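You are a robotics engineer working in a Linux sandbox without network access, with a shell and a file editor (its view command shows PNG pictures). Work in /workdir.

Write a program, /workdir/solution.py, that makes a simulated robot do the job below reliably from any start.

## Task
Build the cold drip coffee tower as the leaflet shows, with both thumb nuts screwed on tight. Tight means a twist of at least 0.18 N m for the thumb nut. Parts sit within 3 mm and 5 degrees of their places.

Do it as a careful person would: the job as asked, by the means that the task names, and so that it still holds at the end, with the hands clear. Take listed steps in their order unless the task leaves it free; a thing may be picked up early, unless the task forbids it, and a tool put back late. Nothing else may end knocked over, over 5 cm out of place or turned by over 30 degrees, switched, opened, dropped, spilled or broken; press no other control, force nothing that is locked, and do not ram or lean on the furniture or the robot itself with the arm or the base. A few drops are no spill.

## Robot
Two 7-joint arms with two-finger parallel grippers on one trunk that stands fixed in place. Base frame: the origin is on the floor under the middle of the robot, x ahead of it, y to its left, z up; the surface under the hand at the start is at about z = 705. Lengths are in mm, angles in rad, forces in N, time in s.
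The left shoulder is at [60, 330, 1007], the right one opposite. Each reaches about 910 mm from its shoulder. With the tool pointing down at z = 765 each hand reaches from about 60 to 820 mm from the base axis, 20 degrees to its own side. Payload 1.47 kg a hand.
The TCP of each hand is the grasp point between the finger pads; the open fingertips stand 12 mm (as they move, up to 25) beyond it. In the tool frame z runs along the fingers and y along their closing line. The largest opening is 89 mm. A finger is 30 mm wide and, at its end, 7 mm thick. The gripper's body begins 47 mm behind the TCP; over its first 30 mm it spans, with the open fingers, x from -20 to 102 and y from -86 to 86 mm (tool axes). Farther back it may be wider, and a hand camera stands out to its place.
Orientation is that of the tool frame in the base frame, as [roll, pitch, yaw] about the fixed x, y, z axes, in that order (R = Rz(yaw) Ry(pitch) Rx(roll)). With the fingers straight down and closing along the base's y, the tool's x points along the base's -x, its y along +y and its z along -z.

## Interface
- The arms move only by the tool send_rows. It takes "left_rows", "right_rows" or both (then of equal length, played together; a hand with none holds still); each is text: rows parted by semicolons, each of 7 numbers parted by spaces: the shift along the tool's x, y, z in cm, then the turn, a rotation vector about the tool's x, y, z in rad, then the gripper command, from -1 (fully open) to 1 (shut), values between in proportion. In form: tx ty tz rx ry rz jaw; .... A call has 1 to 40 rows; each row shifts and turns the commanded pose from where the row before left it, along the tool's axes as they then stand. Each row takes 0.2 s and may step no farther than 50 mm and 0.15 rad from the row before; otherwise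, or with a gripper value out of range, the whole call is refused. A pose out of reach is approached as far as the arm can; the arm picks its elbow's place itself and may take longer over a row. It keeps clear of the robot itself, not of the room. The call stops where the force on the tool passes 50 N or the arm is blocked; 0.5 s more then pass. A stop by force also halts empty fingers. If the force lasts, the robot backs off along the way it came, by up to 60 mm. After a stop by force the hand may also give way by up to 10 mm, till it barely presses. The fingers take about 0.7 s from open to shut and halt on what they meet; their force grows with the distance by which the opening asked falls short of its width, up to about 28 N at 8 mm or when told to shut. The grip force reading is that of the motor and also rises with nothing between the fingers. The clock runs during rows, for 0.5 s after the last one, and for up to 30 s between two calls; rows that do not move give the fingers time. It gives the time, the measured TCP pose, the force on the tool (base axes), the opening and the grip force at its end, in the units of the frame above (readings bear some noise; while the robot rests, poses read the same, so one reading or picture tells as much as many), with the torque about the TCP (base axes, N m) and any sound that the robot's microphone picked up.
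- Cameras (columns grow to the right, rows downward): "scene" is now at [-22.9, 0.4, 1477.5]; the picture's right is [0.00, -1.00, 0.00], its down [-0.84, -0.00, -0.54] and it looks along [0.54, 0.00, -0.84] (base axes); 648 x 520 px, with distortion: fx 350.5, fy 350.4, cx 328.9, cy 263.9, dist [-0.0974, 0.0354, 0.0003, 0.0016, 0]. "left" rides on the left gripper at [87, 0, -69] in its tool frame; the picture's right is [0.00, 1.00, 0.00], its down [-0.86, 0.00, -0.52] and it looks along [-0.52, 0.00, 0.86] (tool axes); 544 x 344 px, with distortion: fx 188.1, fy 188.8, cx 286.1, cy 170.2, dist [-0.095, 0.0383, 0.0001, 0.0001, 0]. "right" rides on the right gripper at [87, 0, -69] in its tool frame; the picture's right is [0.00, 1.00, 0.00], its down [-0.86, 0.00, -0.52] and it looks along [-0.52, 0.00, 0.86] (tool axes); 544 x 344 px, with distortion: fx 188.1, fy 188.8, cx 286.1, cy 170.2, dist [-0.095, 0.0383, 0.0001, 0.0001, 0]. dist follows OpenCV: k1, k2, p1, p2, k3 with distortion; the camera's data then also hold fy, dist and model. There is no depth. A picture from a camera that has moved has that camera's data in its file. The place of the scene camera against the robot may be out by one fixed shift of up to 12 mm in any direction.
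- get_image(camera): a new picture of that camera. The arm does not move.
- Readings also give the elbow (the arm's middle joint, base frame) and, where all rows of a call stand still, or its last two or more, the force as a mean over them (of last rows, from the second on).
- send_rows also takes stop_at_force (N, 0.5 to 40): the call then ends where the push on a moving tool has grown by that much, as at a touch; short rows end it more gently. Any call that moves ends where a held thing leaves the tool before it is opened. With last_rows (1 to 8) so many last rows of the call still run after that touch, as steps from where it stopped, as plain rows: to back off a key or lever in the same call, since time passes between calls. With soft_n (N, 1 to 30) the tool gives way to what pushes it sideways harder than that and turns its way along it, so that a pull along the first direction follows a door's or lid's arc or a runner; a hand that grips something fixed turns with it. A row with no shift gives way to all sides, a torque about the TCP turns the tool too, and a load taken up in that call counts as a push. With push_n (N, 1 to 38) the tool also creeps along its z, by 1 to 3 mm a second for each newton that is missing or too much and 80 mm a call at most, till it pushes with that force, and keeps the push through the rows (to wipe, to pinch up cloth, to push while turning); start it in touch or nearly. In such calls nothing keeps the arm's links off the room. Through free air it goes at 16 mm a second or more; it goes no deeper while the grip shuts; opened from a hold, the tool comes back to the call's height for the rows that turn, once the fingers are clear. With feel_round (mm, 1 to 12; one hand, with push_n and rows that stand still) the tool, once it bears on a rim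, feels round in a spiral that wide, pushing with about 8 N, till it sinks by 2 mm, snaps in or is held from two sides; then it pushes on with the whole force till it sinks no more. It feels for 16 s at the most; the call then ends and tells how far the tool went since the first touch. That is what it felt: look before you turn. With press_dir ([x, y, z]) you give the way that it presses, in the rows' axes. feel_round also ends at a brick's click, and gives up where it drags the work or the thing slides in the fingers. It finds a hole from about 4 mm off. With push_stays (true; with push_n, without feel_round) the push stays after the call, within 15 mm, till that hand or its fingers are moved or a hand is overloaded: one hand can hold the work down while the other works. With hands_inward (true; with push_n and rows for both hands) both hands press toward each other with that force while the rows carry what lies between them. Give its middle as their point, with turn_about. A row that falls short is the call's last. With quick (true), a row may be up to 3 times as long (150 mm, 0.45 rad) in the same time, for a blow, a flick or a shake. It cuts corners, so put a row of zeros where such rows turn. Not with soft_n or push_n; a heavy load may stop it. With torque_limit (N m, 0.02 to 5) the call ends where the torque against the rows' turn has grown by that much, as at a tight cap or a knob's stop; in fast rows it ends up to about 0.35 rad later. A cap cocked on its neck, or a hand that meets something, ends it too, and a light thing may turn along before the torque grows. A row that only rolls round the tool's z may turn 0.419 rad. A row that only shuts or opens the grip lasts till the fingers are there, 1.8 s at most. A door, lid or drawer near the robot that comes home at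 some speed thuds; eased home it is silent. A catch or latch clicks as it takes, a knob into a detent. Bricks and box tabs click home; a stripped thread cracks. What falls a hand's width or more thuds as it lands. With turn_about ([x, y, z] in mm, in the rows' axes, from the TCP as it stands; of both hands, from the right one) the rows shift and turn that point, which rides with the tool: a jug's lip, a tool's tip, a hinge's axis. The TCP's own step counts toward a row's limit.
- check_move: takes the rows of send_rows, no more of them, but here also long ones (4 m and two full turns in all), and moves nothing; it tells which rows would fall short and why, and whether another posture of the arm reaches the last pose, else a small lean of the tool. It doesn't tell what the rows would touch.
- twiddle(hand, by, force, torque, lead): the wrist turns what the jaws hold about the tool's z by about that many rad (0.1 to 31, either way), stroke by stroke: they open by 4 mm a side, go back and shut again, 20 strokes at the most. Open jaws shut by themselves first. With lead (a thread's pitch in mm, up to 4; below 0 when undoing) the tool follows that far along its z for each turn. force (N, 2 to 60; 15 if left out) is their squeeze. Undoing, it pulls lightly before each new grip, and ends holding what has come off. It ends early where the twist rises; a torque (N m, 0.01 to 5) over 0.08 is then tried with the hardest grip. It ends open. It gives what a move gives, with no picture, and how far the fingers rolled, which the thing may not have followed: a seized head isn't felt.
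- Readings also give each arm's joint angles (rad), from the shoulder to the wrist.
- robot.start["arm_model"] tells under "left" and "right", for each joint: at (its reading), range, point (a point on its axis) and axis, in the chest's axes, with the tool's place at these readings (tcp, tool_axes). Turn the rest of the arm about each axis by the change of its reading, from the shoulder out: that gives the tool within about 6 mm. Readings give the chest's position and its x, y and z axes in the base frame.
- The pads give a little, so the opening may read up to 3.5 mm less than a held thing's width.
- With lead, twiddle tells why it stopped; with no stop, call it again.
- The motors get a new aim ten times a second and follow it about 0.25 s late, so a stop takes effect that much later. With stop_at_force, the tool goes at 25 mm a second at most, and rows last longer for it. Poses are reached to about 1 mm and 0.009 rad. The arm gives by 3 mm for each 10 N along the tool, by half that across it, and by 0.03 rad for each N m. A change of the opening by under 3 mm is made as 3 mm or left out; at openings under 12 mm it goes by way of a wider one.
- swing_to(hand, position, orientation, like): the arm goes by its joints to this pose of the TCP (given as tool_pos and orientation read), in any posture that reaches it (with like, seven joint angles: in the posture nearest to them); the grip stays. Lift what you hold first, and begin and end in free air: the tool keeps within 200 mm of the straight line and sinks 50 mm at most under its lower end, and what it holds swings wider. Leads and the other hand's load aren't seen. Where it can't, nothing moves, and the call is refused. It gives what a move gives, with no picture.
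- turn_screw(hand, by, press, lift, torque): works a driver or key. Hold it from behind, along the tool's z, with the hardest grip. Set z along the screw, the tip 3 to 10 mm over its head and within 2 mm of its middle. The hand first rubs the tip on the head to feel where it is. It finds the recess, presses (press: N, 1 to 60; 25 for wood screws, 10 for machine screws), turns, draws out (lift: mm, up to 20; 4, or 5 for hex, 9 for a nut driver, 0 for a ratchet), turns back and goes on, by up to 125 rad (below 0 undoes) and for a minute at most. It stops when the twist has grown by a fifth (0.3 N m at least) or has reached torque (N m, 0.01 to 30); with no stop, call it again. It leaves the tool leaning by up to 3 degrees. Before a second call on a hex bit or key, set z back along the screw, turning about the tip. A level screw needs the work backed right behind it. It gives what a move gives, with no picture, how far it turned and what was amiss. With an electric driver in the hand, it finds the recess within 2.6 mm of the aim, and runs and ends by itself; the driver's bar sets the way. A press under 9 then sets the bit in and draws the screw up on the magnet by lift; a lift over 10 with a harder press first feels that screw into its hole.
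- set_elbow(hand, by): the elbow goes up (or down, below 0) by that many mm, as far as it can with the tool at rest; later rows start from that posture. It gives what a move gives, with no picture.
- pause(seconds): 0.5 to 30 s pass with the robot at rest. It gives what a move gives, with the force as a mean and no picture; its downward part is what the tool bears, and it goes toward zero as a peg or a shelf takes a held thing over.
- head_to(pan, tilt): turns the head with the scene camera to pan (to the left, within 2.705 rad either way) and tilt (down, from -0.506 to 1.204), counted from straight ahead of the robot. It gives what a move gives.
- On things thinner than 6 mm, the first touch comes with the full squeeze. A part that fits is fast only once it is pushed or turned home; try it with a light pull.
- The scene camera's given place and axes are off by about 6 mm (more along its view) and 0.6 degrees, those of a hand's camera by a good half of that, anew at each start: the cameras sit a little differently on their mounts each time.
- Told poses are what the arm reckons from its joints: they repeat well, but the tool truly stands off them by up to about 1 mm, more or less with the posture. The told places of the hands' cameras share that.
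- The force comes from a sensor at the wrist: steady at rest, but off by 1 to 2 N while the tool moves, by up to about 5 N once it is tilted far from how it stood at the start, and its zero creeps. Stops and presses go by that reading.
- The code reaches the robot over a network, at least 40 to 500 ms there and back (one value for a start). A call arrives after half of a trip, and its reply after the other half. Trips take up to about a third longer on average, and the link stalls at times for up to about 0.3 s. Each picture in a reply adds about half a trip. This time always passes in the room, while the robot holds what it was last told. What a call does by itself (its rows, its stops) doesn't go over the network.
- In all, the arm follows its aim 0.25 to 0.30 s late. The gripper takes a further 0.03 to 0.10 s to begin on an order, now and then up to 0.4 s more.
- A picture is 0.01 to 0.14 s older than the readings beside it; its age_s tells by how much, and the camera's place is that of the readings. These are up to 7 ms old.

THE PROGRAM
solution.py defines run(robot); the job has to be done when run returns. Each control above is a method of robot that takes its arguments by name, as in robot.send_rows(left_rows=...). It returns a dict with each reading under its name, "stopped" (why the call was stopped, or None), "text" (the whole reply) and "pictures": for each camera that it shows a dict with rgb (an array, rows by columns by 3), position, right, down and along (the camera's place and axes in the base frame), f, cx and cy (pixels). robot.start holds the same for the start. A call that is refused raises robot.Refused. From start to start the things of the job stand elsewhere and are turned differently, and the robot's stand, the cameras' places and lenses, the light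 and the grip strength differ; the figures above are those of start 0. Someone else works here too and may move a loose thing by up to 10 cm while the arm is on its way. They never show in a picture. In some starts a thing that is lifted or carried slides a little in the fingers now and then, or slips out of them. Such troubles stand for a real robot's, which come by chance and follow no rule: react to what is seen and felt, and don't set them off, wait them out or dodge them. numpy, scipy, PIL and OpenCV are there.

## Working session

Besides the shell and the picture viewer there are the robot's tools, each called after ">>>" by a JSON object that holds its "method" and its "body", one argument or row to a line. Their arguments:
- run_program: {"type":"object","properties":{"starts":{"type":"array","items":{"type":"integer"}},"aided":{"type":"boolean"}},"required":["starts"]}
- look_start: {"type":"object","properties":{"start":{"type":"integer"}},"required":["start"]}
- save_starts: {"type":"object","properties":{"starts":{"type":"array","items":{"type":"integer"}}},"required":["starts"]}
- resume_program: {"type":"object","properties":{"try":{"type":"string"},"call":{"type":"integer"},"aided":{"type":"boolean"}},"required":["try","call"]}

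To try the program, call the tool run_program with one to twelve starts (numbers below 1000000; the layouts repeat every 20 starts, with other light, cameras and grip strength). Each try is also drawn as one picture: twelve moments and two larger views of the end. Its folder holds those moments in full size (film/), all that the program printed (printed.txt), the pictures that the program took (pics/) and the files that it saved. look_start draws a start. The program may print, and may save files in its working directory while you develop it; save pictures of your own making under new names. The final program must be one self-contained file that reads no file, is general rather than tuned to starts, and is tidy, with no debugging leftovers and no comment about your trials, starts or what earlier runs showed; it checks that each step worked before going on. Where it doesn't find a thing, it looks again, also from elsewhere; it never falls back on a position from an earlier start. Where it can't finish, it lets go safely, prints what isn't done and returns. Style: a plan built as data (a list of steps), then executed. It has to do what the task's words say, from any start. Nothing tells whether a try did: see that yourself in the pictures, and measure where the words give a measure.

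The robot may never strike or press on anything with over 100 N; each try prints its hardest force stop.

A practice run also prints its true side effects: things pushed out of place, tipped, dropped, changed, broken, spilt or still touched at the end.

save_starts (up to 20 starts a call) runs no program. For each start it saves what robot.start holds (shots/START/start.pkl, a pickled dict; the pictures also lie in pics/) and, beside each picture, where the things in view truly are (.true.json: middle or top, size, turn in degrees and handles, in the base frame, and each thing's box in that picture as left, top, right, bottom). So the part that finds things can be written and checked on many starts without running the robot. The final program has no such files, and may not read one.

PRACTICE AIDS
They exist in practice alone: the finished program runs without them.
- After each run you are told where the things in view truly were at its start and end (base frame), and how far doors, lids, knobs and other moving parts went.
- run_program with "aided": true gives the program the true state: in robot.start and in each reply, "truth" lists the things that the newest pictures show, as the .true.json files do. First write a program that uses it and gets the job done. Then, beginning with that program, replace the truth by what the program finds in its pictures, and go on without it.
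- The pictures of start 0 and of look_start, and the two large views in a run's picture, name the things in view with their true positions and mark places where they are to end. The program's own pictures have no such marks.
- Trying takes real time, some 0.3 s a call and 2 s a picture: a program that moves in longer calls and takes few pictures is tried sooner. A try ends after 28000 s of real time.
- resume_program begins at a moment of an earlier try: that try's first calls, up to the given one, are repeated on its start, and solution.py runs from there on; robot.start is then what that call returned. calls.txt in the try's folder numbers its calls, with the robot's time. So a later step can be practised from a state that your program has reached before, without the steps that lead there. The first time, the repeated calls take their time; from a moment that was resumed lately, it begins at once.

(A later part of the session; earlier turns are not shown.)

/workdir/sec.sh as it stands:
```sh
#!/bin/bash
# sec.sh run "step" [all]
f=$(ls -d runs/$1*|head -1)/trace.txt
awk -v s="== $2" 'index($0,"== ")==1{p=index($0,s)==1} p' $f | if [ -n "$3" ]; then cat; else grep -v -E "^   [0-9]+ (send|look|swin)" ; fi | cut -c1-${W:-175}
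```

>>> {"method": "run_program", "body": {
  "starts": [236,256,225,238,230,231,232,233,234,235,237,239]
}}

```text
start 236: the program ran to its end; ended at 1252 s after 664 calls; force stops 0; side effects: none; picture: runs/043_start236/film.png
truly, at the start (base frame, mm): tower base middle [452.0, -77.0, 717.0], turned -87.0 degrees; long post middle [512.0, -280.0, 792.0], turned -84.0 degrees; short post middle [526.0, -419.0, 762.0], turned -84.0 degrees; long post middle [519.0, -349.0, 792.0], turned -84.0 degrees; short post middle [534.0, -489.0, 762.0], turned -84.0 degrees; drip jug middle [535.0, 95.0, 749.0], turned -91.0 degrees; jug funnel middle [352.0, 106.0, 719.0], turned -91.0 degrees; cup shelf middle [256.0, -244.0, 717.0], turned 98.0 degrees; grounds cup middle [541.0, 197.0, 741.0], turned -91.0 degrees; sieve disc middle [445.0, 249.0, 734.0], turned -91.0 degrees; cup lid middle [354.0, 201.0, 719.0], turned -91.0 degrees; flask shelf middle [439.0, -353.0, 723.0], turned -84.0 degrees; water flask middle [539.0, 299.0, 761.0], turned -91.0 degrees; valve needle middle [445.0, 150.0, 775.0], turned -91.0 degrees; flask lid middle [356.0, 296.0, 719.0], turned -91.0 degrees; thumb nut middle [369.0, -501.0, 718.0], turned -84.0 degrees
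truly, at the end (base frame, mm): tower base middle [452.0, -77.0, 717.0], turned -87.0 degrees; long post middle [449.0, -7.0, 797.0], turned -89.0 degrees; short post middle [449.0, -7.0, 919.0], turned 1.0 degrees; long post middle [456.0, -147.0, 797.0], turned 92.0 degrees; short post middle [456.0, -147.0, 919.0], turned 92.0 degrees; drip jug middle [452.0, -77.0, 763.0], turned -102.0 degrees; jug funnel middle [452.0, -77.0, 806.0], turned -103.0 degrees; cup shelf middle [452.0, -76.0, 860.0], turned 93.0 degrees; grounds cup middle [452.0, -77.0, 868.0], turned -176.0 degrees; cup lid middle [453.0, -77.0, 903.0], turned -104.0 degrees; flask shelf middle [452.0, -77.0, 957.0], turned 93.0 degrees; water flask middle [453.0, -77.0, 993.0], turned -118.0 degrees; valve needle middle [453.0, -77.0, 1011.0], turned -102.0 degrees; flask lid middle [452.0, -77.0, 1048.0], turned -58.0 degrees; thumb nut middle [456.0, -147.0, 972.0], turned -57.0 degrees; thumb nut middle [449.0, -7.0, 972.0], turned -56.0 degrees
jug funnel 1.1 slid, second long post -0.7 x2, SHORT@164, grounds cup -0.1 slid slid, 0.25/17, first thumb nut 7.4 slid, 0.25/17, END, <The tower is built.>

start 256: the program ran to its end; ended at 1292 s after 773 calls; force stops 0; side effects: none; picture: runs/043_start256/film.png
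truly, at the start (base frame, mm): tower base middle [452.0, -77.0, 717.0], turned -87.0 degrees; long post middle [512.0, -280.0, 792.0], turned -84.0 degrees; short post middle [526.0, -419.0, 762.0], turned -84.0 degrees; long post middle [519.0, -349.0, 792.0], turned -84.0 degrees; short post middle [534.0, -489.0, 762.0], turned -84.0 degrees; drip jug middle [535.0, 95.0, 749.0], turned -91.0 degrees; jug funnel middle [352.0, 106.0, 719.0], turned -91.0 degrees; cup shelf middle [256.0, -244.0, 717.0], turned 98.0 degrees; grounds cup middle [541.0, 197.0, 741.0], turned -91.0 degrees; sieve disc middle [445.0, 249.0, 734.0], turned -91.0 degrees; cup lid middle [354.0, 201.0, 719.0], turned -91.0 degrees; flask shelf middle [439.0, -353.0, 723.0], turned -84.0 degrees; water flask middle [539.0, 299.0, 761.0], turned -91.0 degrees; valve needle middle [445.0, 150.0, 775.0], turned -91.0 degrees; flask lid middle [356.0, 296.0, 719.0], turned -91.0 degrees; thumb nut middle [369.0, -501.0, 718.0], turned -84.0 degrees
truly, at the end (base frame, mm): tower base middle [452.0, -77.0, 717.0], turned -87.0 degrees; long post middle [449.0, -7.0, 797.0], turned -88.0 degrees; short post middle [449.0, -7.0, 919.0], turned 2.0 degrees; long post middle [456.0, -146.0, 797.0], turned 93.0 degrees; short post middle [455.0, -146.0, 919.0], turned 93.0 degrees; drip jug middle [453.0, -77.0, 763.0], turned -103.0 degrees; jug funnel middle [454.0, -77.0, 806.0], turned -103.0 degrees; cup shelf middle [452.0, -77.0, 860.0], turned 93.0 degrees; grounds cup middle [453.0, -76.0, 868.0], turned -162.0 degrees; cup lid middle [453.0, -76.0, 903.0], turned -104.0 degrees; flask shelf middle [452.0, -77.0, 957.0], turned 93.0 degrees; water flask middle [453.0, -76.0, 993.0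], turned -118.0 degrees; valve needle middle [453.0, -75.0, 1011.0], turned -103.0 degrees; flask lid middle [454.0, -76.0, 1048.0], turned -58.0 degrees; thumb nut middle [455.0, -146.0, 972.0], turned -57.0 degrees; thumb nut middle [449.0, -7.0, 972.0], turned -40.0 degrees
second long post -1.3 x2, flask shelf 3.2 x15 slid slid slid slid slid, 0.22/20, 0.22/19, END, <The tower is built.>

start 225: the program ran to its end; ended at 935 s after 423 calls; force stops 1, the hardest at 50 N; side effects: none; picture: runs/043_start225/film.png
truly, at the start (base frame, mm): tower base middle [426.0, -156.0, 717.0], turned -93.0 degrees; long post middle [476.0, -324.0, 792.0], turned -91.0 degrees; short post middle [475.0, -464.0, 762.0], turned -91.0 degrees; long post middle [475.0, -394.0, 792.0], turned -91.0 degrees; short post middle [474.0, -534.0, 762.0], turned -91.0 degrees; drip jug middle [493.0, 39.0, 749.0], turned -95.0 degrees; jug funnel middle [311.0, 63.0, 719.0], turned -95.0 degrees; cup shelf middle [243.0, -294.0, 721.0], turned -57.0 degrees; grounds cup middle [506.0, 140.0, 741.0], turned -95.0 degrees; sieve disc middle [414.0, 199.0, 734.0], turned -95.0 degrees; cup lid middle [320.0, 157.0, 719.0], turned -95.0 degrees; flask shelf middle [396.0, -388.0, 723.0], turned -91.0 degrees; water flask middle [512.0, 242.0, 761.0], turned -95.0 degrees; valve needle middle [408.0, 100.0, 775.0], turned -95.0 degrees; flask lid middle [329.0, 252.0, 719.0], turned -95.0 degrees; thumb nut middle [309.0, -526.0, 718.0], turned -91.0 degrees
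truly, at the end (base frame, mm): tower base middle [426.0, -156.0, 717.0], turned -93.0 degrees; long post middle [429.0, -86.0, 797.0], turned -3.0 degrees; short post middle [475.0, -464.0, 762.0], turned -91.0 degrees; long post middle [423.0, -226.0, 797.0], turned -2.0 degrees; short post middle [474.0, -534.0, 762.0], turned -91.0 degrees; drip jug middle [427.0, -155.0, 763.0], turned -114.0 degrees; jug funnel middle [427.0, -155.0, 806.0], turned -97.0 degrees; cup shelf middle [426.0, -156.0, 860.0], turned -93.0 degrees; grounds cup middle [425.0, -157.0, 868.0], turned 179.0 degrees; sieve disc middle [419.0, -40.0, 728.0], turned 28.0 degrees; cup lid middle [320.0, 157.0, 719.0], turned -95.0 degrees; flask shelf middle [396.0, -388.0, 723.0], turned -91.0 degrees; water flask middle [512.0, 242.0, 761.0], turned -95.0 degrees; valve needle middle [408.0, 100.0, 775.0], turned -95.0 degrees; flask lid middle [329.0, 252.0, 719.0], turned -95.0 degrees; thumb nut middle [309.0, -526.0, 718.0], turned -91.0 degrees
second long post 1.0 x2, <grounds cup: the grounds cup was not where it had been>, <sieve disc: the sieve disc slipped out of the fingers>, <sieve disc: the sieve disc was not where it had been>, SHORT@297, <sieve disc: the sieve disc was not where it had been>, SHORT@340, <sieve disc: the left arm stopped on its way: stopped in row 15 (left hand): the force on the tool passed its l>, <sieve disc: the sieve disc was not where it had been>, <Stopped: the sieve disc is not to be found. Not in place: sieve disc, cup lid, first short post, second short >

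start 238: the program ran to its end; ended at 1691 s after 943 calls; force stops 0; side effects: none; picture: runs/043_start238/film.png
truly, at the start (base frame, mm): tower base middle [442.0, 15.0, 717.0], turned -87.0 degrees; long post middle [553.0, -193.0, 792.0], turned -96.0 degrees; short post middle [539.0, -332.0, 762.0], turned -96.0 degrees; long post middle [546.0, -263.0, 792.0], turned -96.0 degrees; short post middle [532.0, -402.0, 762.0], turned -96.0 degrees; drip jug middle [524.0, 199.0, 749.0], turned -86.0 degrees; jug funnel middle [341.0, 193.0, 719.0], turned -86.0 degrees; cup shelf middle [309.0, -240.0, 721.0], turned 117.0 degrees; grounds cup middle [521.0, 301.0, 741.0], turned -86.0 degrees; sieve disc middle [421.0, 344.0, 734.0], turned -86.0 degrees; cup lid middle [334.0, 288.0, 719.0], turned -86.0 degrees; flask shelf middle [467.0, -250.0, 723.0], turned -96.0 degrees; water flask middle [510.0, 402.0, 761.0], turned -86.0 degrees; valve needle middle [430.0, 245.0, 775.0], turned -86.0 degrees; flask lid middle [328.0, 382.0, 719.0], turned -86.0 degrees; thumb nut middle [368.0, -380.0, 718.0], turned -96.0 degrees
truly, at the end (base frame, mm): tower base middle [442.0, 15.0, 717.0], turned -87.0 degrees; long post middle [439.0, 84.0, 797.0], turned 2.0 degrees; short post middle [445.0, -56.0, 919.0], turned -88.0 degrees; long post middle [446.0, -55.0, 797.0], turned -87.0 degrees; short post middle [439.0, 84.0, 919.0], turned 2.0 degrees; drip jug middle [443.0, 15.0, 763.0], turned -99.0 degrees; jug funnel middle [443.0, 14.0, 806.0], turned -84.0 degrees; cup shelf middle [442.0, 14.0, 860.0], turned 92.0 degrees; grounds cup middle [443.0, 15.0, 868.0], turned 177.0 degrees; cup lid middle [444.0, 15.0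, 903.0], turned -173.0 degrees; flask shelf middle [443.0, 14.0, 957.0], turned -87.0 degrees; water flask middle [444.0, 13.0, 993.0], turned -114.0 degrees; valve needle middle [443.0, 13.0, 1011.0], turned -102.0 degrees; flask lid middle [443.0, 13.0, 1048.0], turned -53.0 degrees; thumb nut middle [445.0, -56.0, 972.0], turned -81.0 degrees; thumb nut middle [439.0, 84.0, 972.0], turned -65.0 degrees
SHORT@76, <jug funnel: the left arm stopped on its way: it fell short>, jug funnel 0.8 slid, first long post -0.8 x2, <sieve disc: the sieve disc slipped out of the fingers>, flask shelf 2.7 x15 slid, 0.25/17, 0.25/17, water flask -0.5 slid, valve needle -2.6 x39 slid, END, <The tower is built.>

start 230: the program ran to its end; ended at 1267 s after 671 calls; force stops 0; side effects: none; picture: runs/043_start230/film.png
truly, at the start (base frame, mm): tower base middle [544.0, -47.0, 717.0], turned -78.0 degrees; long post middle [595.0, -229.0, 792.0], turned -77.0 degrees; short post middle [626.0, -365.0, 762.0], turned -77.0 degrees; long post middle [611.0, -297.0, 792.0], turned -77.0 degrees; short post middle [641.0, -434.0, 762.0], turned -77.0 degrees; drip jug middle [658.0, 138.0, 749.0], turned -89.0 degrees; jug funnel middle [475.0, 142.0, 719.0], turned -89.0 degrees; cup shelf middle [451.0, -328.0, 723.0], turned -77.0 degrees; grounds cup middle [661.0, 240.0, 741.0], turned -89.0 degrees; sieve disc middle [563.0, 288.0, 734.0], turned -89.0 degrees; cup lid middle [474.0, 237.0, 719.0], turned -89.0 degrees; flask shelf middle [531.0, -310.0, 723.0], turned -77.0 degrees; water flask middle [656.0, 341.0, 761.0], turned -89.0 degrees; valve needle middle [567.0, 189.0, 775.0], turned -89.0 degrees; flask lid middle [473.0, 332.0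, 719.0], turned -89.0 degrees; thumb nut middle [479.0, -465.0, 718.0], turned -77.0 degrees
truly, at the end (base frame, mm): tower base middle [544.0, -47.0, 717.0], turned -78.0 degrees; long post middle [530.0, 22.0, 797.0], turned -79.0 degrees; short post middle [530.0, 22.0, 919.0], turned 11.0 degrees; long post middle [558.0, -115.0, 797.0], turned 12.0 degrees; short post middle [557.0, -115.0, 919.0], turned 11.0 degrees; drip jug middle [544.0, -47.0, 763.0], turned -91.0 degrees; jug funnel middle [544.0, -47.0, 806.0], turned -92.0 degrees; cup shelf middle [544.0, -46.0, 860.0], turned 101.0 degrees; grounds cup middle [543.0, -46.0, 868.0], turned -152.0 degrees; cup lid middle [543.0, -46.0, 903.0], turned -92.0 degrees; flask shelf middle [544.0, -47.0, 957.0], turned 101.0 degrees; water flask middle [544.0, -46.0, 993.0], turned -108.0 degrees; valve needle middle [543.0, -46.0, 1011.0], turned -88.0 degrees; flask lid middle [544.0, -46.0, 1048.0], turned -107.0 degrees; thumb nut middle [557.0, -115.0, 972.0], turned -50.0 degrees; thumb nut middle [530.0, 22.0, 972.0], turned -35.0 degrees
first long post -1.4 x2, flask shelf 1.6, 0.25/17, 0.25/17, END, <The tower is built.>

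start 231: the program ran to its end; ended at 1258 s after 731 calls; force stops 0; side effects: none; picture: runs/043_start231/film.png
truly, at the start (base frame, mm): tower base middle [572.0, -97.0, 717.0], turned -87.0 degrees; long post middle [629.0, -291.0, 792.0], turned -89.0 degrees; short post middle [631.0, -431.0, 762.0], turned -89.0 degrees; long post middle [630.0, -361.0, 792.0], turned -89.0 degrees; short post middle [633.0, -501.0, 762.0], turned -89.0 degrees; drip jug middle [610.0, 94.0, 749.0], turned -87.0 degrees; jug funnel middle [427.0, 92.0, 719.0], turned -87.0 degrees; cup shelf middle [436.0, -350.0, 723.0], turned 79.0 degrees; grounds cup middle [609.0, 196.0, 741.0], turned -87.0 degrees; sieve disc middle [510.0, 241.0, 734.0], turned -87.0 degrees; cup lid middle [422.0, 187.0, 719.0], turned -87.0 degrees; flask shelf middle [550.0, -357.0, 723.0], turned -89.0 degrees; water flask middle [600.0, 298.0, 761.0], turned -87.0 degrees; valve needle middle [517.0, 143.0, 775.0], turned -87.0 degrees; flask lid middle [418.0, 282.0, 719.0], turned -87.0 degrees; thumb nut middle [467.0, -498.0, 718.0], turned -89.0 degrees
truly, at the end (base frame, mm): tower base middle [572.0, -97.0, 717.0], turned -87.0 degrees; long post middle [568.0, -27.0, 797.0], turned -86.0 degrees; short post middle [569.0, -27.0, 919.0], turned 4.0 degrees; long post middle [576.0, -167.0, 797.0], turned 94.0 degrees; short post middle [576.0, -167.0, 919.0], turned 93.0 degrees; drip jug middle [573.0, -98.0, 763.0], turned -102.0 degrees; jug funnel middle [573.0, -98.0, 806.0], turned -99.0 degrees; cup shelf middle [572.0, -97.0, 860.0], turned 93.0 degrees; grounds cup middle [573.0, -98.0, 868.0], turned -161.0 degrees; cup lid middle [572.0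, -98.0, 903.0], turned -101.0 degrees; flask shelf middle [573.0, -97.0, 957.0], turned 93.0 degrees; water flask middle [572.0, -97.0, 993.0], turned -113.0 degrees; valve needle middle [572.0, -97.0, 1011.0], turned -98.0 degrees; flask lid middle [573.0, -98.0, 1048.0], turned -83.0 degrees; thumb nut middle [576.0, -167.0, 972.0], turned -75.0 degrees; thumb nut middle [569.0, -27.0, 972.0], turned -60.0 degrees
second long post -1.9 x2, flask shelf 2.3 x9, 0.25/18, 0.25/17, <flask lid: the hand met something on its way to the flask lid>, END, <The tower is built.>

start 232: the program ran to its end; ended at 1298 s after 700 calls; force stops 0; side effects: none; picture: runs/043_start232/film.png
truly, at the start (base frame, mm): tower base middle [534.0, -146.0, 717.0], turned -81.0 degrees; long post middle [646.0, -333.0, 792.0], turned -86.0 degrees; short post middle [655.0, -473.0, 762.0], turned -86.0 degrees; long post middle [650.0, -403.0, 792.0], turned -86.0 degrees; short post middle [660.0, -543.0, 762.0], turned -86.0 degrees; drip jug middle [658.0, 33.0, 749.0], turned -95.0 degrees; jug funnel middle [477.0, 57.0, 719.0], turned -95.0 degrees; cup shelf middle [487.0, -409.0, 723.0], turned -86.0 degrees; grounds cup middle [672.0, 134.0, 741.0], turned -95.0 degrees; sieve disc middle [580.0, 193.0, 734.0], turned -95.0 degrees; cup lid middle [485.0, 151.0, 719.0], turned -95.0 degrees; flask shelf middle [570.0, -404.0, 723.0], turned -86.0 degrees; water flask middle [677.0, 236.0, 761.0], turned -95.0 degrees; valve needle middle [573.0, 94.0, 775.0], turned -95.0 degrees; flask lid middle [494.0, 246.0, 719.0], turned -95.0 degrees; thumb nut middle [495.0, -549.0, 718.0], turned -86.0 degrees
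truly, at the end (base frame, mm): tower base middle [534.0, -146.0, 717.0], turned -81.0 degrees; long post middle [544.0, -215.0, 797.0], turned 9.0 degrees; short post middle [523.0, -76.0, 919.0], turned 8.0 degrees; long post middle [522.0, -77.0, 797.0], turned -82.0 degrees; short post middle [544.0, -214.0, 919.0], turned -82.0 degrees; drip jug middle [534.0, -145.0, 763.0], turned -103.0 degrees; jug funnel middle [534.0, -145.0, 806.0], turned -117.0 degrees; cup shelf middle [533.0, -145.0, 860.0], turned 99.0 degrees; grounds cup middle [533.0, -145.0, 868.0], turned -163.0 degrees; cup lid middle [534.0, -145.0, 903.0], turned -101.0 degrees; flask shelf middle [533.0, -146.0, 957.0], turned 99.0 degrees; water flask middle [533.0, -144.0, 993.0], turned -119.0 degrees; valve needle middle [533.0, -144.0, 1011.0], turned -103.0 degrees; flask lid middle [532.0, -144.0, 1048.0], turned -115.0 degrees; thumb nut middle [544.0, -214.0, 972.0], turned -30.0 degrees; thumb nut middle [523.0, -76.0, 972.0], turned -50.0 degrees
drip jug -0.9 slid, <jug funnel: the jug funnel was not where it had been>, first long post 0.6 x2, flask shelf 2.9, <first thumb nut: the first thumb nut slipped out of the fingers>, 0.25/17, 0.25/17, END, <The tower is built.>

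start 233: the program ran to its end; ended at 1240 s after 674 calls; force stops 0; side effects: none; picture: runs/043_start233/film.png
truly, at the start (base frame, mm): tower base middle [566.0, -95.0, 717.0], turned -87.0 degrees; long post middle [646.0, -275.0, 792.0], turned -93.0 degrees; short post middle [638.0, -415.0, 762.0], turned -93.0 degrees; long post middle [642.0, -345.0, 792.0], turned -93.0 degrees; short post middle [634.0, -485.0, 762.0], turned -93.0 degrees; drip jug middle [613.0, 105.0, 749.0], turned -87.0 degrees; jug funnel middle [430.0, 103.0, 719.0], turned -87.0 degrees; cup shelf middle [479.0, -330.0, 723.0], turned -93.0 degrees; grounds cup middle [612.0, 207.0, 741.0], turned -87.0 degrees; sieve disc middle [513.0, 252.0, 734.0], turned -87.0 degrees; cup lid middle [425.0, 198.0, 719.0], turned -87.0 degrees; flask shelf middle [562.0, -335.0, 723.0], turned -93.0 degrees; water flask middle [603.0, 308.0, 761.0], turned -87.0 degrees; valve needle middle [520.0, 153.0, 775.0], turned -87.0 degrees; flask lid middle [421.0, 293.0, 719.0], turned -87.0 degrees; thumb nut middle [469.0, -470.0, 718.0], turned -93.0 degrees
truly, at the end (base frame, mm): tower base middle [566.0, -95.0, 717.0], turned -87.0 degrees; long post middle [562.0, -25.0, 797.0], turned 2.0 degrees; short post middle [570.0, -164.0, 919.0], turned 92.0 degrees; long post middle [570.0, -164.0, 797.0], turned -177.0 degrees; short post middle [562.0, -25.0, 919.0], turned 1.0 degrees; drip jug middle [567.0, -94.0, 763.0], turned -93.0 degrees; jug funnel middle [566.0, -94.0, 806.0], turned -101.0 degrees; cup shelf middle [566.0, -95.0, 860.0], turned -87.0 degrees; grounds cup middle [566.0, -94.0, 868.0], turned -157.0 degrees; cup lid middle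 [566.0, -94.0, 903.0], turned -97.0 degrees; flask shelf middle [567.0, -95.0, 957.0], turned 93.0 degrees; water flask middle [567.0, -94.0, 993.0], turned -114.0 degrees; valve needle middle [567.0, -95.0, 1011.0], turned -98.0 degrees; flask lid middle [567.0, -94.0, 1048.0], turned -115.0 degrees; thumb nut middle [570.0, -164.0, 972.0], turned -79.0 degrees; thumb nut middle [562.0, -25.0, 972.0], turned -64.0 degrees
jug funnel 1.9, second short post 0.1 slid, flask shelf 1.6 x2 slid, 0.25/18, first thumb nut 6.8 slid, 0.25/17, flask lid -1.4 slid, END, <The tower is built.>

start 234: the program ran to its end; ended at 1203 s after 671 calls; force stops 0; side effects: none; picture: runs/043_start234/film.png
truly, at the start (base frame, mm): tower base middle [504.0, -101.0, 717.0], turned -90.0 degrees; long post middle [572.0, -270.0, 792.0], turned -83.0 degrees; short post middle [589.0, -409.0, 762.0], turned -83.0 degrees; long post middle [580.0, -339.0, 792.0], turned -83.0 degrees; short post middle [598.0, -478.0, 762.0], turned -83.0 degrees; drip jug middle [548.0, 80.0, 749.0], turned -101.0 degrees; jug funnel middle [370.0, 122.0, 719.0], turned -101.0 degrees; cup shelf middle [418.0, -355.0, 723.0], turned -83.0 degrees; grounds cup middle [572.0, 179.0, 741.0], turned -101.0 degrees; sieve disc middle [486.0, 247.0, 734.0], turned -101.0 degrees; cup lid middle [388.0, 216.0, 719.0], turned -101.0 degrees; flask shelf middle [500.0, -345.0, 723.0], turned -83.0 degrees; water flask middle [587.0, 280.0, 761.0], turned -101.0 degrees; valve needle middle [469.0, 150.0, 775.0], turned -101.0 degrees; flask lid middle [407.0, 309.0, 719.0], turned -101.0 degrees; thumb nut middle [434.0, -494.0, 718.0], turned -83.0 degrees
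truly, at the end (base frame, mm): tower base middle [504.0, -101.0, 717.0], turned -90.0 degrees; long post middle [504.0, -31.0, 797.0], turned 0.0 degrees; short post middle [504.0, -31.0, 919.0], turned 0.0 degrees; long post middle [504.0, -171.0, 797.0], turned 90.0 degrees; short post middle [504.0, -171.0, 919.0], turned 89.0 degrees; drip jug middle [504.0, -101.0, 763.0], turned -118.0 degrees; jug funnel middle [504.0, -102.0, 806.0], turned -115.0 degrees; cup shelf middle [504.0, -101.0, 860.0], turned 90.0 degrees; grounds cup middle [504.0, -101.0, 868.0], turned -161.0 degrees; cup lid middle [505.0, -102.0, 903.0], turned -116.0 degrees; flask shelf middle [504.0, -101.0, 957.0], turned 90.0 degrees; water flask middle [504.0, -101.0, 993.0], turned -131.0 degrees; valve needle middle [504.0, -101.0, 1011.0], turned -119.0 degrees; flask lid middle [504.0, -102.0, 1048.0], turned -131.0 degrees; thumb nut middle [504.0, -171.0, 972.0], turned -56.0 degrees; thumb nut middle [504.0, -31.0, 972.0], turned -55.0 degrees
first long post -1.8 x2, second short post 0.7 x2, flask shelf 2.6, 0.25/17, 0.25/17, END, <The tower is built.>

start 235: the program ran to its end; ended at 1343 s after 738 calls; force stops 0; side effects: none; picture: runs/043_start235/film.png
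truly, at the start (base frame, mm): tower base middle [573.0, 15.0, 717.0], turned -102.0 degrees; long post middle [655.0, -178.0, 792.0], turned -83.0 degrees; short post middle [672.0, -317.0, 762.0], turned -83.0 degrees; long post middle [664.0, -248.0, 792.0], turned -83.0 degrees; short post middle [680.0, -387.0, 762.0], turned -83.0 degrees; drip jug middle [632.0, 196.0, 749.0], turned -93.0 degrees; jug funnel middle [449.0, 212.0, 719.0], turned -93.0 degrees; cup shelf middle [453.0, -270.0, 723.0], turned -48.0 degrees; grounds cup middle [641.0, 297.0, 741.0], turned -93.0 degrees; sieve disc middle [547.0, 352.0, 734.0], turned -93.0 degrees; cup lid middle [454.0, 307.0, 719.0], turned -93.0 degrees; flask shelf middle [584.0, -252.0, 723.0], turned -83.0 degrees; water flask middle [643.0, 399.0, 761.0], turned -93.0 degrees; valve needle middle [544.0, 253.0, 775.0], turned -93.0 degrees; flask lid middle [459.0, 402.0, 719.0], turned -93.0 degrees; thumb nut middle [515.0, -401.0, 718.0], turned -83.0 degrees
truly, at the end (base frame, mm): tower base middle [573.0, 15.0, 717.0], turned -102.0 degrees; long post middle [558.0, -53.0, 797.0], turned -102.0 degrees; short post middle [588.0, 83.0, 919.0], turned -12.0 degrees; long post middle [588.0, 83.0, 797.0], turned -13.0 degrees; short post middle [558.0, -54.0, 919.0], turned 76.0 degrees; drip jug middle [573.0, 15.0, 763.0], turned -92.0 degrees; jug funnel middle [573.0, 14.0, 806.0], turned -90.0 degrees; cup shelf middle [573.0, 15.0, 860.0], turned 77.0 degrees; grounds cup middle [574.0, 15.0, 868.0], turned -149.0 degrees; cup lid middle [575.0, 15.0, 903.0], turned -104.0 degrees; flask shelf middle [573.0, 15.0, 957.0], turned -102.0 degrees; water flask middle [573.0, 16.0, 993.0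], turned -103.0 degrees; valve needle middle [573.0, 16.0, 1011.0], turned -113.0 degrees; flask lid middle [574.0, 15.0, 1048.0], turned -105.0 degrees; thumb nut middle [558.0, -54.0, 972.0], turned -39.0 degrees; thumb nut middle [588.0, 83.0, 972.0], turned -92.0 degrees
first long post -1.3 x2, SHORT@146, <second long post: the right arm stopped on its way: it fell short>, SHORT@148, <second long post: the right arm stopped on its way: it fell short>, set_down, second long post -0.7 x2, flask shelf 2.2 slid, <first thumb nut: the first thumb nut slipped out of the fingers>, 0.25/17, set_down, 0.25/18, END, <The tower is built.>

start 237: the program ran to its end; ended at 1440 s after 768 calls; force stops 0; side effects: none; picture: runs/043_start237/film.png
truly, at the start (base frame, mm): tower base middle [553.0, 48.0, 717.0], turned -88.0 degrees; long post middle [644.0, -140.0, 792.0], turned -96.0 degrees; short post middle [630.0, -280.0, 762.0], turned -96.0 degrees; long post middle [637.0, -210.0, 792.0], turned -96.0 degrees; short post middle [622.0, -349.0, 762.0], turned -96.0 degrees; drip jug middle [624.0, 250.0, 749.0], turned -86.0 degrees; jug funnel middle [441.0, 244.0, 719.0], turned -86.0 degrees; cup shelf middle [409.0, -127.0, 720.0], turned -103.0 degrees; grounds cup middle [621.0, 352.0, 741.0], turned -86.0 degrees; sieve disc middle [520.0, 395.0, 734.0], turned -86.0 degrees; cup lid middle [434.0, 339.0, 719.0], turned -86.0 degrees; flask shelf middle [558.0, -197.0, 723.0], turned -96.0 degrees; water flask middle [609.0, 454.0, 761.0], turned -86.0 degrees; valve needle middle [530.0, 297.0, 775.0], turned -86.0 degrees; flask lid middle [427.0, 434.0, 719.0], turned -86.0 degrees; thumb nut middle [459.0, -328.0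, 718.0], turned -96.0 degrees
truly, at the end (base frame, mm): tower base middle [553.0, 48.0, 717.0], turned -88.0 degrees; long post middle [555.0, -21.0, 797.0], turned -89.0 degrees; short post middle [552.0, 118.0, 919.0], turned 1.0 degrees; long post middle [551.0, 118.0, 797.0], turned -89.0 degrees; short post middle [555.0, -21.0, 919.0], turned -89.0 degrees; drip jug middle [554.0, 48.0, 763.0], turned -101.0 degrees; jug funnel middle [554.0, 48.0, 806.0], turned -86.0 degrees; cup shelf middle [553.0, 49.0, 860.0], turned -88.0 degrees; grounds cup middle [554.0, 49.0, 868.0], turned -158.0 degrees; cup lid middle [555.0, 49.0, 903.0], turned -100.0 degrees; flask shelf middle [553.0, 48.0, 957.0], turned -88.0 degrees; water flask middle [552.0, 49.0, 993.0], turned -114.0 degrees; valve needle middle [553.0, 48.0, 1011.0], turned -74.0 degrees; flask lid middle [551.0, 49.0, 1048.0], turned -115.0 degrees; thumb nut middle [555.0, -21.0, 972.0], turned -82.0 degrees; thumb nut middle [552.0, 118.0, 972.0], turned -26.0 degrees
<flask shelf: the flask shelf slipped out of the fingers>, flask shelf 3.6 x3, 0.25/17, set_down, <second thumb nut: the second thumb nut was not where it had been>, 0.25/18, second thumb nut 10.5 slid, <valve needle: the valve needle was not where it had been>, <valve needle: the valve needle slipped out of the fingers>, END, <The tower is built.>

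start 239: the program ran to its end; ended at 1270 s after 713 calls; force stops 0; side effects: none; picture: runs/043_start239/film.png
truly, at the start (base frame, mm): tower base middle [484.0, 5.0, 717.0], turned -100.0 degrees; long post middle [603.0, -179.0, 792.0], turned -86.0 degrees; short post middle [612.0, -319.0, 762.0], turned -86.0 degrees; long post middle [607.0, -249.0, 792.0], turned -86.0 degrees; short post middle [616.0, -389.0, 762.0], turned -86.0 degrees; drip jug middle [572.0, 197.0, 749.0], turned -91.0 degrees; jug funnel middle [389.0, 207.0, 719.0], turned -91.0 degrees; cup shelf middle [444.0, -255.0, 723.0], turned -86.0 degrees; grounds cup middle [577.0, 299.0, 741.0], turned -91.0 degrees; sieve disc middle [481.0, 350.0, 734.0], turned -91.0 degrees; cup lid middle [390.0, 302.0, 719.0], turned -91.0 degrees; flask shelf middle [527.0, -249.0, 723.0], turned -86.0 degrees; water flask middle [575.0, 401.0, 761.0], turned -91.0 degrees; valve needle middle [482.0, 251.0, 775.0], turned -91.0 degrees; flask lid middle [392.0, 397.0, 719.0], turned -91.0 degrees; thumb nut middle [451.0, -395.0, 718.0], turned -86.0 degrees
truly, at the end (base frame, mm): tower base middle [484.0, 5.0, 717.0], turned -100.0 degrees; long post middle [496.0, 74.0, 797.0], turned -11.0 degrees; short post middle [496.0, 74.0, 919.0], turned -12.0 degrees; long post middle [472.0, -64.0, 797.0], turned -101.0 degrees; short post middle [472.0, -64.0, 919.0], turned 78.0 degrees; drip jug middle [484.0, 5.0, 763.0], turned -100.0 degrees; jug funnel middle [483.0, 5.0, 806.0], turned -101.0 degrees; cup shelf middle [484.0, 5.0, 860.0], turned -100.0 degrees; grounds cup middle [484.0, 5.0, 868.0], turned -175.0 degrees; cup lid middle [485.0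, 5.0, 903.0], turned -115.0 degrees; flask shelf middle [484.0, 5.0, 957.0], turned 81.0 degrees; water flask middle [483.0, 5.0, 993.0], turned -120.0 degrees; valve needle middle [483.0, 6.0, 1011.0], turned -114.0 degrees; flask lid middle [483.0, 4.0, 1048.0], turned -115.0 degrees; thumb nut middle [472.0, -64.0, 972.0], turned -165.0 degrees; thumb nut middle [496.0, 74.0, 972.0], turned -132.0 degrees
flask shelf 1.9, <first thumb nut: the first thumb nut was not where it had been>, <first thumb nut: the first thumb nut was not where it had been>, 0.25/18, <second thumb nut: the second thumb nut slipped out of the fingers>, 0.25/18, END, <The tower is built.>
```

```bash
cd /workdir && W=210 ./sec.sh 043_start225 "sieve disc" all | grep -v -E "^   [0-9]+ look" | head -220
```

```text
== sieve disc at call 238
  pick sieve disc left grip 0 [414.5 199.  709.5] y-15.0 t[ 0.  -0.1] tilt 0
   239 send r [ 381.  -558.1 1088.1] F[0.3 0.4 0.2] T[-50.  70. -10.] gap 88.8 j6 1.3 el 1297   
   240 swin r [ 380.3 -556.3 1090. ] F[0.4 0.3 0.1] T[-30.  70. -20.] gap 88.8 j6 1.3 el 1297   
   241 send l [415.7 198.8 885. ] F[ 0.3 -0.4  0.4] T[40. 40.  0.] gap 68.8 j6 0.8 el 1305   
   242 send l [414.6 198.9 874.6] F[ 0.4 -0.2  0.6] T[20. 50.  0.] gap 68.8 j6 0.8 el 1305   
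   243 send l [414.7 198.9 874.7] F[ 0.4 -0.4  0.5] T[50. 50.  0.] gap 29.6 j6 0.8 el 1305   
  stays True [0.56] 0.6
  track sieve disc moved [ 0.  -0.2 -0. ] [414.5 198.8 709.5] y-14.9 t[ 0.1 -0.1] true None
   245 send l [414.7 198.8 803.8] F[ 0.3 -0.5  0.7] T[70. 30.  0.] gap 29.6 j6 0.6 el 1300 {'stop_at_force': 6}  
  stays True [0.54] 0.57
  track sieve disc moved [ 0.  -0.2 -0.1] [414.5 198.6 709.3] y-15.2 t[ 0.2 -0.2] true None
   247 send l [415.  198.7 775.6] F[ 0.2 -0.1  0.7] T[10. 30.  0.] gap 29.6 j6 0.5 el 1294 {'stop_at_force': 6}  
  track sieve disc moved [ 0.2 -0.2 -0.2] [414.7 198.4 709.1] y-16.7 t[ 0.1 -0.2] true None
   249 send l [415.1 198.7 775.8] F[0.2 0.  0.6] T[-10.  10.   0.] gap 13.6 j6 0.5 el 1294   
   251 send l [415.7 198.6 800.9] F[0.1 0.  0.2] T[-10.  10. -10.] gap 13.6 j6 0.6 el 1299   
   252 send l [414.5 199.1 944.9] F[ 0.1 -0.3  0.2] T[30. 10.  0.] gap 13.6 j6 1.0 el 1303   
   253 send l [ 367.  -119.3 1010.7] F[ 0.4 -0.1  0.1] T[ 0. 50.  0.] gap 0.0 j6 1.3 el 1279  stopped in row 9 (left hand): the held thing left the tool; the commanded p 
      TEXT heard: thud | stopped in row 9 (left hand): the held thing left the tool; the commanded pose is now the measured one
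  PRINT sieve disc: the sieve disc slipped out of the fingers
  find_again sieve disc [ 367.3 -119.5  969.1]
   254 send l [ 367.2 -118.9 1011. ] F[ 0.2 -0.1  0.4] T[ 10.  20. -10.] gap 30.1 j6 1.3 el 1280   
   255 send l [ 367.3 -118.9 1011. ] F[ 0.2 -0.2  0.4] T[ 20.  20. -10.] gap 30.1 j6 1.3 el 1280   
   256 send l [336.8 -48.5 944.6] F[ 0.3 -0.3  0.6] T[30. 60. 10.] gap 30.1 j6 0.8 el 1303   
   258 send l [ 337.8 -189.5  960. ] F[ 0.3 -0.5  0.8] T[50. 60. 20.] gap 30.1 j6 1.1 el 1267   
   260 send l [ 300.7 -118.7  945.2] F[ 0.2 -0.4  0.2] T[40. 20. 20.] gap 30.1 j6 0.9 el 1296   
   262 send l [378.6  54.6 951.1] F[ 0.1 -0.4  0.3] T[40. 10. 20.] gap 30.1 j6 0.7 el 1300   
   264 send l [358.4 243.3 959.9] F[ 0.1 -0.2  0.3] T[10. 10. 10.] gap 30.1 j6 0.8 el 1224   
   266 send l [299.8 143.8 975.4] F[ 0.2 -0.2  0.2] T[30. 10. 20.] gap 30.1 j6 0.9 el 1234   
   268 send l [ 380.9  245.3 1090.3] F[ 0.5 -0.3  0.4] T[30. 70. 10.] gap 30.1 j6 1.3 el 1270   
   269 swin l [ 380.2  243.9 1090.2] F[ 0.  -0.3  0.3] T[20.  0.  0.] gap 30.1 j6 1.3 el 1273   
   270 send r [ 377.3 -367.2  949.7] F[ 0.3  0.5 -0.1] T[-70.  30. -30.] gap 88.8 j6 0.7 el 1229   
   272 send r [ 357.6 -557.2  958.4] F[0.5 1.2 0. ] T[-150.   80.  -70.] gap 88.8 j6 0.7 el 1285   
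   274 send r [ 299.3 -456.7  974.9] F[0.4 0.6 0. ] T[-80.  50. -40.] gap 88.8 j6 1.0 el 1186   
   276 send r [ 380.3 -557.2 1090.2] F[ 0.   0.6 -0.5] T[-90. -10. -20.] gap 88.8 j6 1.3 el 1297   
   277 swin r [ 380.1 -556.9 1090.3] F[ 0.   0.4 -0.4] T[-60.  10. -20.] gap 88.8 j6 1.3 el 1297   
   278 send l [ 309.1  -56.9 1004. ] F[0.2 0.1 0.1] T[-20.  30. -10.] gap 30.1 j6 1.1 el 1303   
   280 send l [ 327.8  173.6 1005.5] F[ 0.  -0.2  0.3] T[20.  0.  0.] gap 30.1 j6 1.1 el 1260   
   282 send l [ 408.   143.7 1034.7] F[ 0.2 -0.2  0.2] T[20. 20. 10.] gap 30.1 j6 0.7 el 1270   
   284 send l [ 380.1  244.6 1090.7] F[ 0.3 -0.2  0.3] T[20. 20.  0.] gap 30.1 j6 1.3 el 1273   
   285 swin l [ 380.2  243.1 1089.5] F[0.2 0.  0.1] T[-10.  20. -10.] gap 30.1 j6 1.3 el 1273   
   286 send r [ 307.  -256.5 1004.1] F[ 0.2  0.4 -0.2] T[-60.  40. -20.] gap 88.8 j6 1.4 el 1181   
   288 send r [ 326.6 -486.3 1005.7] F[ 0.1  0.4 -0.4] T[-50.  20. -10.] gap 88.8 j6 1.1 el 1263   
   290 send r [ 408.2 -456.1 1036.4] F[0.4 0.3 0. ] T[-50.  60. -20.] gap 88.8 j6 0.8 el 1258   
  found again [716.6  85.6 731.1] y-17.7 t[-50.8  21.7] tilt 105 true None
  pick sieve disc right grip 2 [716.6  85.6 731.1] y-17.7 t[-50.8  21.7] tilt 105
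   292 swin r [677.9  97.5 868.8] F[0.4 0.7 0.1] T[-90.  60. -70.] gap 88.8 j6 1.0 el 1138   
   293 send r [677.8  97.7 868.9] F[0.3 0.8 0.1] T[-100.   60.  -70.] gap 30.4 j6 1.0 el 1138   
  stays False [0.07] 0
  PRINT sieve disc: the sieve disc was not where it had been
  find_again sieve disc [694.4  95.  724.4]
   295 send r [677.9  97.7 868.9] F[ 0.5  0.7 -0.1] T[-100.   60.  -70.] gap 30.4 j6 1.0 el 1138   
   296 send r [676.9  99.1 945. ] F[ 0.1  0.6 -0.2] T[-90.  10. -50.] gap 30.4 j6 1.1 el 1153   
   297 send r [674.6 108.  944.1] F[ 0.4  0.6 -0.3] T[-90.  50. -50.] gap 30.4 j6 1.4 el 1074   
      SHORT row 4 (row 4: the arm is stretched; short by 3.0 mm and 0.07 rad)
   299 swin r [664.4  25.5 945.3] F[ 0.1  0.5 -0.2] T[-80.  10. -30.] gap 30.4 j6 0.9 el 1217   
   301 send r [583.5  94.5 945.1] F[ 0.3  0.7 -0.2] T[-100.   50.  -30.] gap 30.4 j6 0.9 el 1232   
   303 send r [ 378.6 -556.1 1092.3] F[ 0.3  0.7 -0.1] T[-110.   40.  -30.] gap 30.4 j6 1.4 el 1263   
   304 swin r [ 379.9 -556.5 1089.8] F[0.1 0.6 0.1] T[-100.   30.  -20.] gap 30.4 j6 1.3 el 1297   
   305 send l [378.   54.  950.2] F[0. 0. 0.] T[-10. -30.   0.] gap 30.1 j6 0.6 el 1294   
   307 send l [358.3 244.1 960.8] F[ 0.  -0.3 -0.1] T[ 30. -30.  10.] gap 30.1 j6 0.7 el 1224   
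   309 send l [300.4 143.8 975.7] F[ 0.1 -0.2  0. ] T[30.  0. 20.] gap 30.1 j6 0.9 el 1219   
   311 send l [ 380.3  245.3 1090.3] F[ 0.  -0.4  0. ] T[ 50. -10.   0.] gap 30.1 j6 1.3 el 1273   
   312 swin l [ 380.1  244.  1090.4] F[-0.1 -0.2 -0.1] T[ 30. -20.   0.] gap 30.1 j6 1.3 el 1273   
   313 send r [ 376.6 -366.6  950.1] F[ 0.2  0.4 -0.5] T[-60.   0. -20.] gap 30.4 j6 0.7 el 1229   
   315 send r [ 358.4 -557.3  959.5] F[ 0.3  0.7 -0.3] T[-90.  30. -50.] gap 30.4 j6 0.7 el 1284   
   317 send r [ 300.  -456.3  975.1] F[ 0.1  0.7 -0.3] T[-100.   10.  -40.] gap 30.4 j6 1.0 el 1187   
   319 send r [ 379.7 -556.2 1090.2] F[ 0.4  0.6 -0.3] T[-90.  60. -20.] gap 30.4 j6 1.3 el 1297   
   320 swin r [ 379.5 -556.4 1090.3] F[ 0.2  0.6 -0.4] T[-100.   30.  -20.] gap 30.4 j6 1.3 el 1297   
   321 send l [ 307.4  -56.1 1004.2] F[-0.1 -0.2  0. ] T[ 20. -20.   0.] gap 30.1 j6 1.1 el 1303   
   323 send l [ 328.1  173.2 1005. ] F[ 0.  -0.2  0.2] T[ 10. -20.   0.] gap 30.1 j6 1.1 el 1260   
   325 send l [ 408.1  144.2 1035.3] F[ 0.2 -0.4  0.2] T[40. 20. 20.] gap 30.1 j6 0.7 el 1270   
   327 send l [ 380.4  243.7 1090.9] F[ 0.1 -0.3  0.2] T[40. 10. 10.] gap 30.1 j6 1.3 el 1273   
   328 swin l [ 380.3  243.1 1089.7] F[ 0.  -0.4  0. ] T[50.  0.  0.] gap 30.1 j6 1.3 el 1273   
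   329 send r [ 307.4 -256.6 1005.1] F[ 0.7  0.2 -0.2] T[-30. 100. -10.] gap 30.4 j6 1.3 el 1184   
   331 send r [ 328.  -487.2 1004.9] F[ 0.6  0.5 -0.1] T[-80.  90. -10.] gap 30.4 j6 1.1 el 1264   
   333 send r [ 408.  -456.3 1035. ] F[ 0.3  0.2 -0.3] T[-40.  20. -20.] gap 30.4 j6 0.8 el 1259   
  found again [715.   87.7 731.1] y-17.7 t[-50.2  19.1] tilt 110 true None
  pick sieve disc right grip 2 [715.   87.7 731.1] y-17.7 t[-50.2  19.1] tilt 110
   335 swin r [675.1  99.  868. ] F[ 0.1  0.6 -0.5] T[-80. -30. -50.] gap 30.4 j6 0.9 el 1147   
   336 send r [674.9 100.1 866.3] F[ 0.   0.3 -0.4] T[-60. -40. -20.] gap 30.4 j6 0.9 el 1145   
  stays False [0.05] 0
  PRINT sieve disc: the sieve disc was not where it had been
  find_again sieve disc [693.1  96.  722.4]
   338 send r [675.1 100.  867.4] F[ 0.2  0.4 -0.5] T[-70. -10. -40.] gap 30.4 j6 0.9 el 1146   
   339 send r [674.7  99.9 943.4] F[ 0.2  0.6 -0.6] T[-90. -30. -50.] gap 30.4 j6 1.0 el 1166   
   340 send r [670.8 112.9 942.7] F[ 0.2  0.6 -0.2] T[-90.  10. -50.] gap 30.4 j6 1.4 el 1062   
      SHORT row 5 (row 5: the arm is stretched; short by 3.0 mm and 0.07 rad)
   342 swin r [663.1  25.8 945.1] F[ 0.2  0.5 -0.7] T[-80.  10. -30.] gap 30.4 j6 0.9 el 1217   
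   344 send r [582.   96.2 945.2] F[-0.1  1.  -0.4] T[-140.  -20.  -50.] gap 30.4 j6 0.9 el 1232   
   346 send r [ 380.1 -556.7 1089.5] F[ 0.4  0.8 -0.1] T[-120.   70.  -20.] gap 30.4 j6 1.4 el 1264   
   347 swin r [ 380.4 -556.6 1090.2] F[ 0.1  0.5 -0.1] T[-80.  30. -20.] gap 30.4 j6 1.3 el 1297   
   348 send l [377.3  53.9 951.4] F[ 0.1 -0.1 -0.1] T[  0. -10.  10.] gap 30.1 j6 0.6 el 1294   
   350 send l [358.7 243.9 960.3] F[ 0.1 -0.3  0.1] T[40.  0. 20.] gap 30.1 j6 0.7 el 1225   
   352 send l [300.7 143.7 975.4] F[ 0.1 -0.2 -0.2] T[ 20. -10.  10.] gap 30.1 j6 0.9 el 1220   
   354 send l [ 381.1  244.8 1090.6] F[ 0.1 -0.2 -0.1] T[10.  0.  0.] gap 30.1 j6 1.3 el 1275   
   355 swin l [ 379.7  243.6 1090.3] F[-0.2 -0.2 -0.1] T[ 20. -40.   0.] gap 30.1 j6 1.3 el 1274   
   356 send r [ 376.1 -366.2  949.7] F[-0.1  0.3 -0.3] T[-40. -20. -10.] gap 30.4 j6 0.7 el 1229   
   358 send r [ 358.4 -557.1  960.4] F[ 0.3  0.9 -0.5] T[-110.   20.  -50.] gap 30.4 j6 0.7 el 1284   
   360 send r [ 299.6 -457.   974. ] F[ 0.4  0.4 -0.6] T[-60.  20. -20.] gap 30.4 j6 1.0 el 1184   
   362 send r [ 379.1 -556.8 1090.1] F[ 0.   0.6 -0.5] T[-90.   0. -20.] gap 30.4 j6 1.3 el 1297   
   363 swin r [ 380.4 -556.8 1090.1] F[ 0.3  0.4 -0.8] T[-50.  40. -20.] gap 30.4 j6 1.3 el 1297   
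   364 send l [ 308.9  -57.2 1005.3] F[ 0.1  0.1 -0.1] T[-10. -10.   0.] gap 30.1 j6 1.1 el 1303   
   366 send l [ 328.2  174.6 1004.9] F[-0.1 -0.2  0. ] T[ 20. -10.  10.] gap 30.1 j6 1.1 el 1259   
   368 send l [ 408.   143.2 1034.9] F[ 0.  -0.3 -0.3] T[ 30. -40.  20.] gap 30.1 j6 0.8 el 1270   
   370 send l [ 380.2  244.8 1089.9] F[ 0.1 -0.1  0. ] T[ 0. 10.  0.] gap 30.1 j6 1.3 el 1273   
   371 swin l [ 380.   242.9 1089.8] F[-0.3 -0.3 -0.2] T[ 40. -50.  10.] gap 30.1 j6 1.3 el 1273   
   372 send r [ 307.5 -256.2 1004.6] F[ 0.   0.8 -0.3] T[-120.   10.  -30.] gap 30.4 j6 1.3 el 1185   
   374 send r [ 327.6 -487.1 1005.8] F[ 0.4  0.5 -0.3] T[-70.  60. -10.] gap 30.4 j6 1.1 el 1263   
   376 send r [ 407.5 -456.5 1035. ] F[ 0.1  0.6 -0.5] T[-80. -20. -40.] gap 30.4 j6 0.8 el 1258   
  found again [719.2  38.3 735.3] y-87.7 t[-5.3 54.5] tilt 107 true None
  pick sieve disc left grip 2 [719.2  38.3 735.3] y-87.7 t[-5.3 54.5] tilt 107
   378 send r [ 379.8 -556.8 1090. ] F[ 0.4  0.7 -0.6] T[-100.   70.  -20.] gap 30.4 j6 1.3 el 1297   
   379 swin r [ 380.  -556.4 1090. ] F[ 0.5  0.6 -0.5] T[-80.  80. -20.] gap 30.4 j6 1.3 el 1297   
   380 send l [714.1  80.3 876.1] F[-0.8 -0.6  0. ] T[  20. -100.   40.] gap 30.1 j6 1.0 el 1176  stopped in row 15 (left hand): the force on the tool passed its limit at 50 
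  PRINT sieve disc: the left arm stopped on its way: stopped in row 15 (left hand): the force on the tool passed its limit at 50 N (the readings are from after the stop); the commanded pose is now the measured 
  pick sieve disc left grip 2 [719.2  38.3 735.3] y-87.7 t[-5.3 54.5] tilt 107
   381 send l [719.   80.  874.2] F[-1.9 -0.1  2.8] T[ 140. -250.  110.] gap 30.1 j6 1.0 el 1173   
   382 send l [719.1  80.  874.2] F[-1.9  0.1  3. ] T[ 120. -250.  110.] gap 30.1 j6 1.0 el 1173   
  stays False [0.14] 0
  PRINT sieve disc: the sieve disc was not where it had been
  find_again sieve disc [716.9  62.1 728. ]
   384 send l [719.1  80.  874.2] F[-2.1  0.1  2.9] T[ 120. -270.  120.] gap 30.1 j6 1.0 el 1173   
   385 send l [719.1  80.1 942.8] F[-0.3 -0.4  0.1] T[ 40. -30.  10.] gap 30.1 j6 1.1 el 1188   
   386 send l [686.4 131.7 944.7] F[ 0.  -0.1  0.1] T[ 10. -20.  10.] gap 30.1 j6 0.7 el 1253   
   388 send l [687.1  -7.4 944.7] F[-0.2 -0.4  0.5] T[ 40. -20.  20.] gap 30.1 j6 0.9 el 1208   
   390 send l [606.2  62.5 944.8] F[-0.1 -0.4  0.2] T[ 50. -20.  30.] gap 30.1 j6 0.7 el 1274   
   392 send l [378.3  53.6 951. ] F[ 0.  -0.1  0.4] T[20.  0. 10.] gap 30.1 j6 0.7 el 1301   
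   394 send l [358.1 243.6 961.2] F[ 0.   0.  -0.1] T[ 10. -30.  10.] gap 30.1 j6 0.8 el 1223   
   396 send l [300.9 144.1 975. ] F[-0.2 -0.2 -0.1] T[ 20. -40.  20.] gap 30.1 j6 0.9 el 1235   
   398 send l [ 380.5  244.5 1090.3] F[-0.5 -0.4  0. ] T[ 50. -90.  10.] gap 30.1 j6 1.4 el 1268   
   399 swin l [ 380.3  243.4 1089.9] F[-0.2 -0.2  0. ] T[ 10. -30.  10.] gap 30.1 j6 1.3 el 1273   
   400 send r [ 377.9 -366.4  949.6] F[ 0.6  0.  -0.5] T[-10.  40.   0.] gap 30.4 j6 0.7 el 1230   
   402 send r [ 357.4 -557.2  960.9] F[ 0.6  0.9 -0.4] T[-120.   60.  -50.] gap 30.4 j6 0.7 el 1283   
   404 send r [ 299.7 -456.6  974.5] F[ 0.3  0.6 -0.7] T[-70.   0. -30.] gap 30.4 j6 1.0 el 1185   
   406 send r [ 379.  -556.9 1089.6] F[ 0.2  0.6 -0.7] T[-90.  30. -20.] gap 30.4 j6 1.3 el 1297   
   407 swin r [ 380.1 -556.8 1090.5] F[ 0.1  0.5 -0.7] T[-70.  10. -10.] gap 30.4 j6 1.3 el 1297   
   408 send l [ 307.   -55.8 1006.2] F[-0.2 -0.2  0.3] T[ 10. -30.  10.] gap 30.1 j6 1.1 el 1303   
   410 send l [ 328.5  174.5 1005.1] F[-0.1 -0.4  0.2] T[ 40. -20.  10.] gap 30.1 j6 1.1 el 1260   
   412 send l [ 408.   143.4 1036.2] F[-0.2  0.   0.1] T[-20. -40.  10.] gap 30.1 j6 0.7 el 1270   
   414 send l [ 379.8  243.7 1090. ] F[ 0.  -0.2 -0.1] T[ 20. -20.  10.] gap 30.1 j6 1.3 el 1273   
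   415 swin l [ 379.7  243.3 1089.6] F[-0.1 -0.2  0. ] T[ 30. -30.  10.] gap 30.1 j6 1.3 el 1273   
   416 send r [ 306.8 -256.4 1005.1] F[ 0.3  0.8 -0.4] T[-120.   30.  -10.] gap 30.4 j6 1.3 el 1184   
   418 send r [ 326.7 -487.7 1005.4] F[ 0.4  1.  -0.5] T[-150.   60.  -20.] gap 30.4 j6 1.1 el 1264   
   420 send r [ 407.6 -455.7 1035.4] F[ 0.4  0.4 -0.8] T[-50. -10. -20.] gap 30.4 j6 0.8 el 1258   
  PRINT Stopped: the sieve disc is not to be found. Not in place: sieve disc, cup lid, first short post, second short post, flask shelf, first thumb nut, second thumb nut, water flask, valve needle, flask lid
   422 send r [ 379.  -557.8 1090.2] F[ 0.3  0.6 -0.8] T[-90.  30. -20.] gap 30.4 j6 1.3 el 1297   
   423 swin r [ 379.5 -556.3 1090.2] F[ 0.1  0.6 -0.8] T[-70.  10. -10.] gap 30.4 j6 1.3 el 1297   
```

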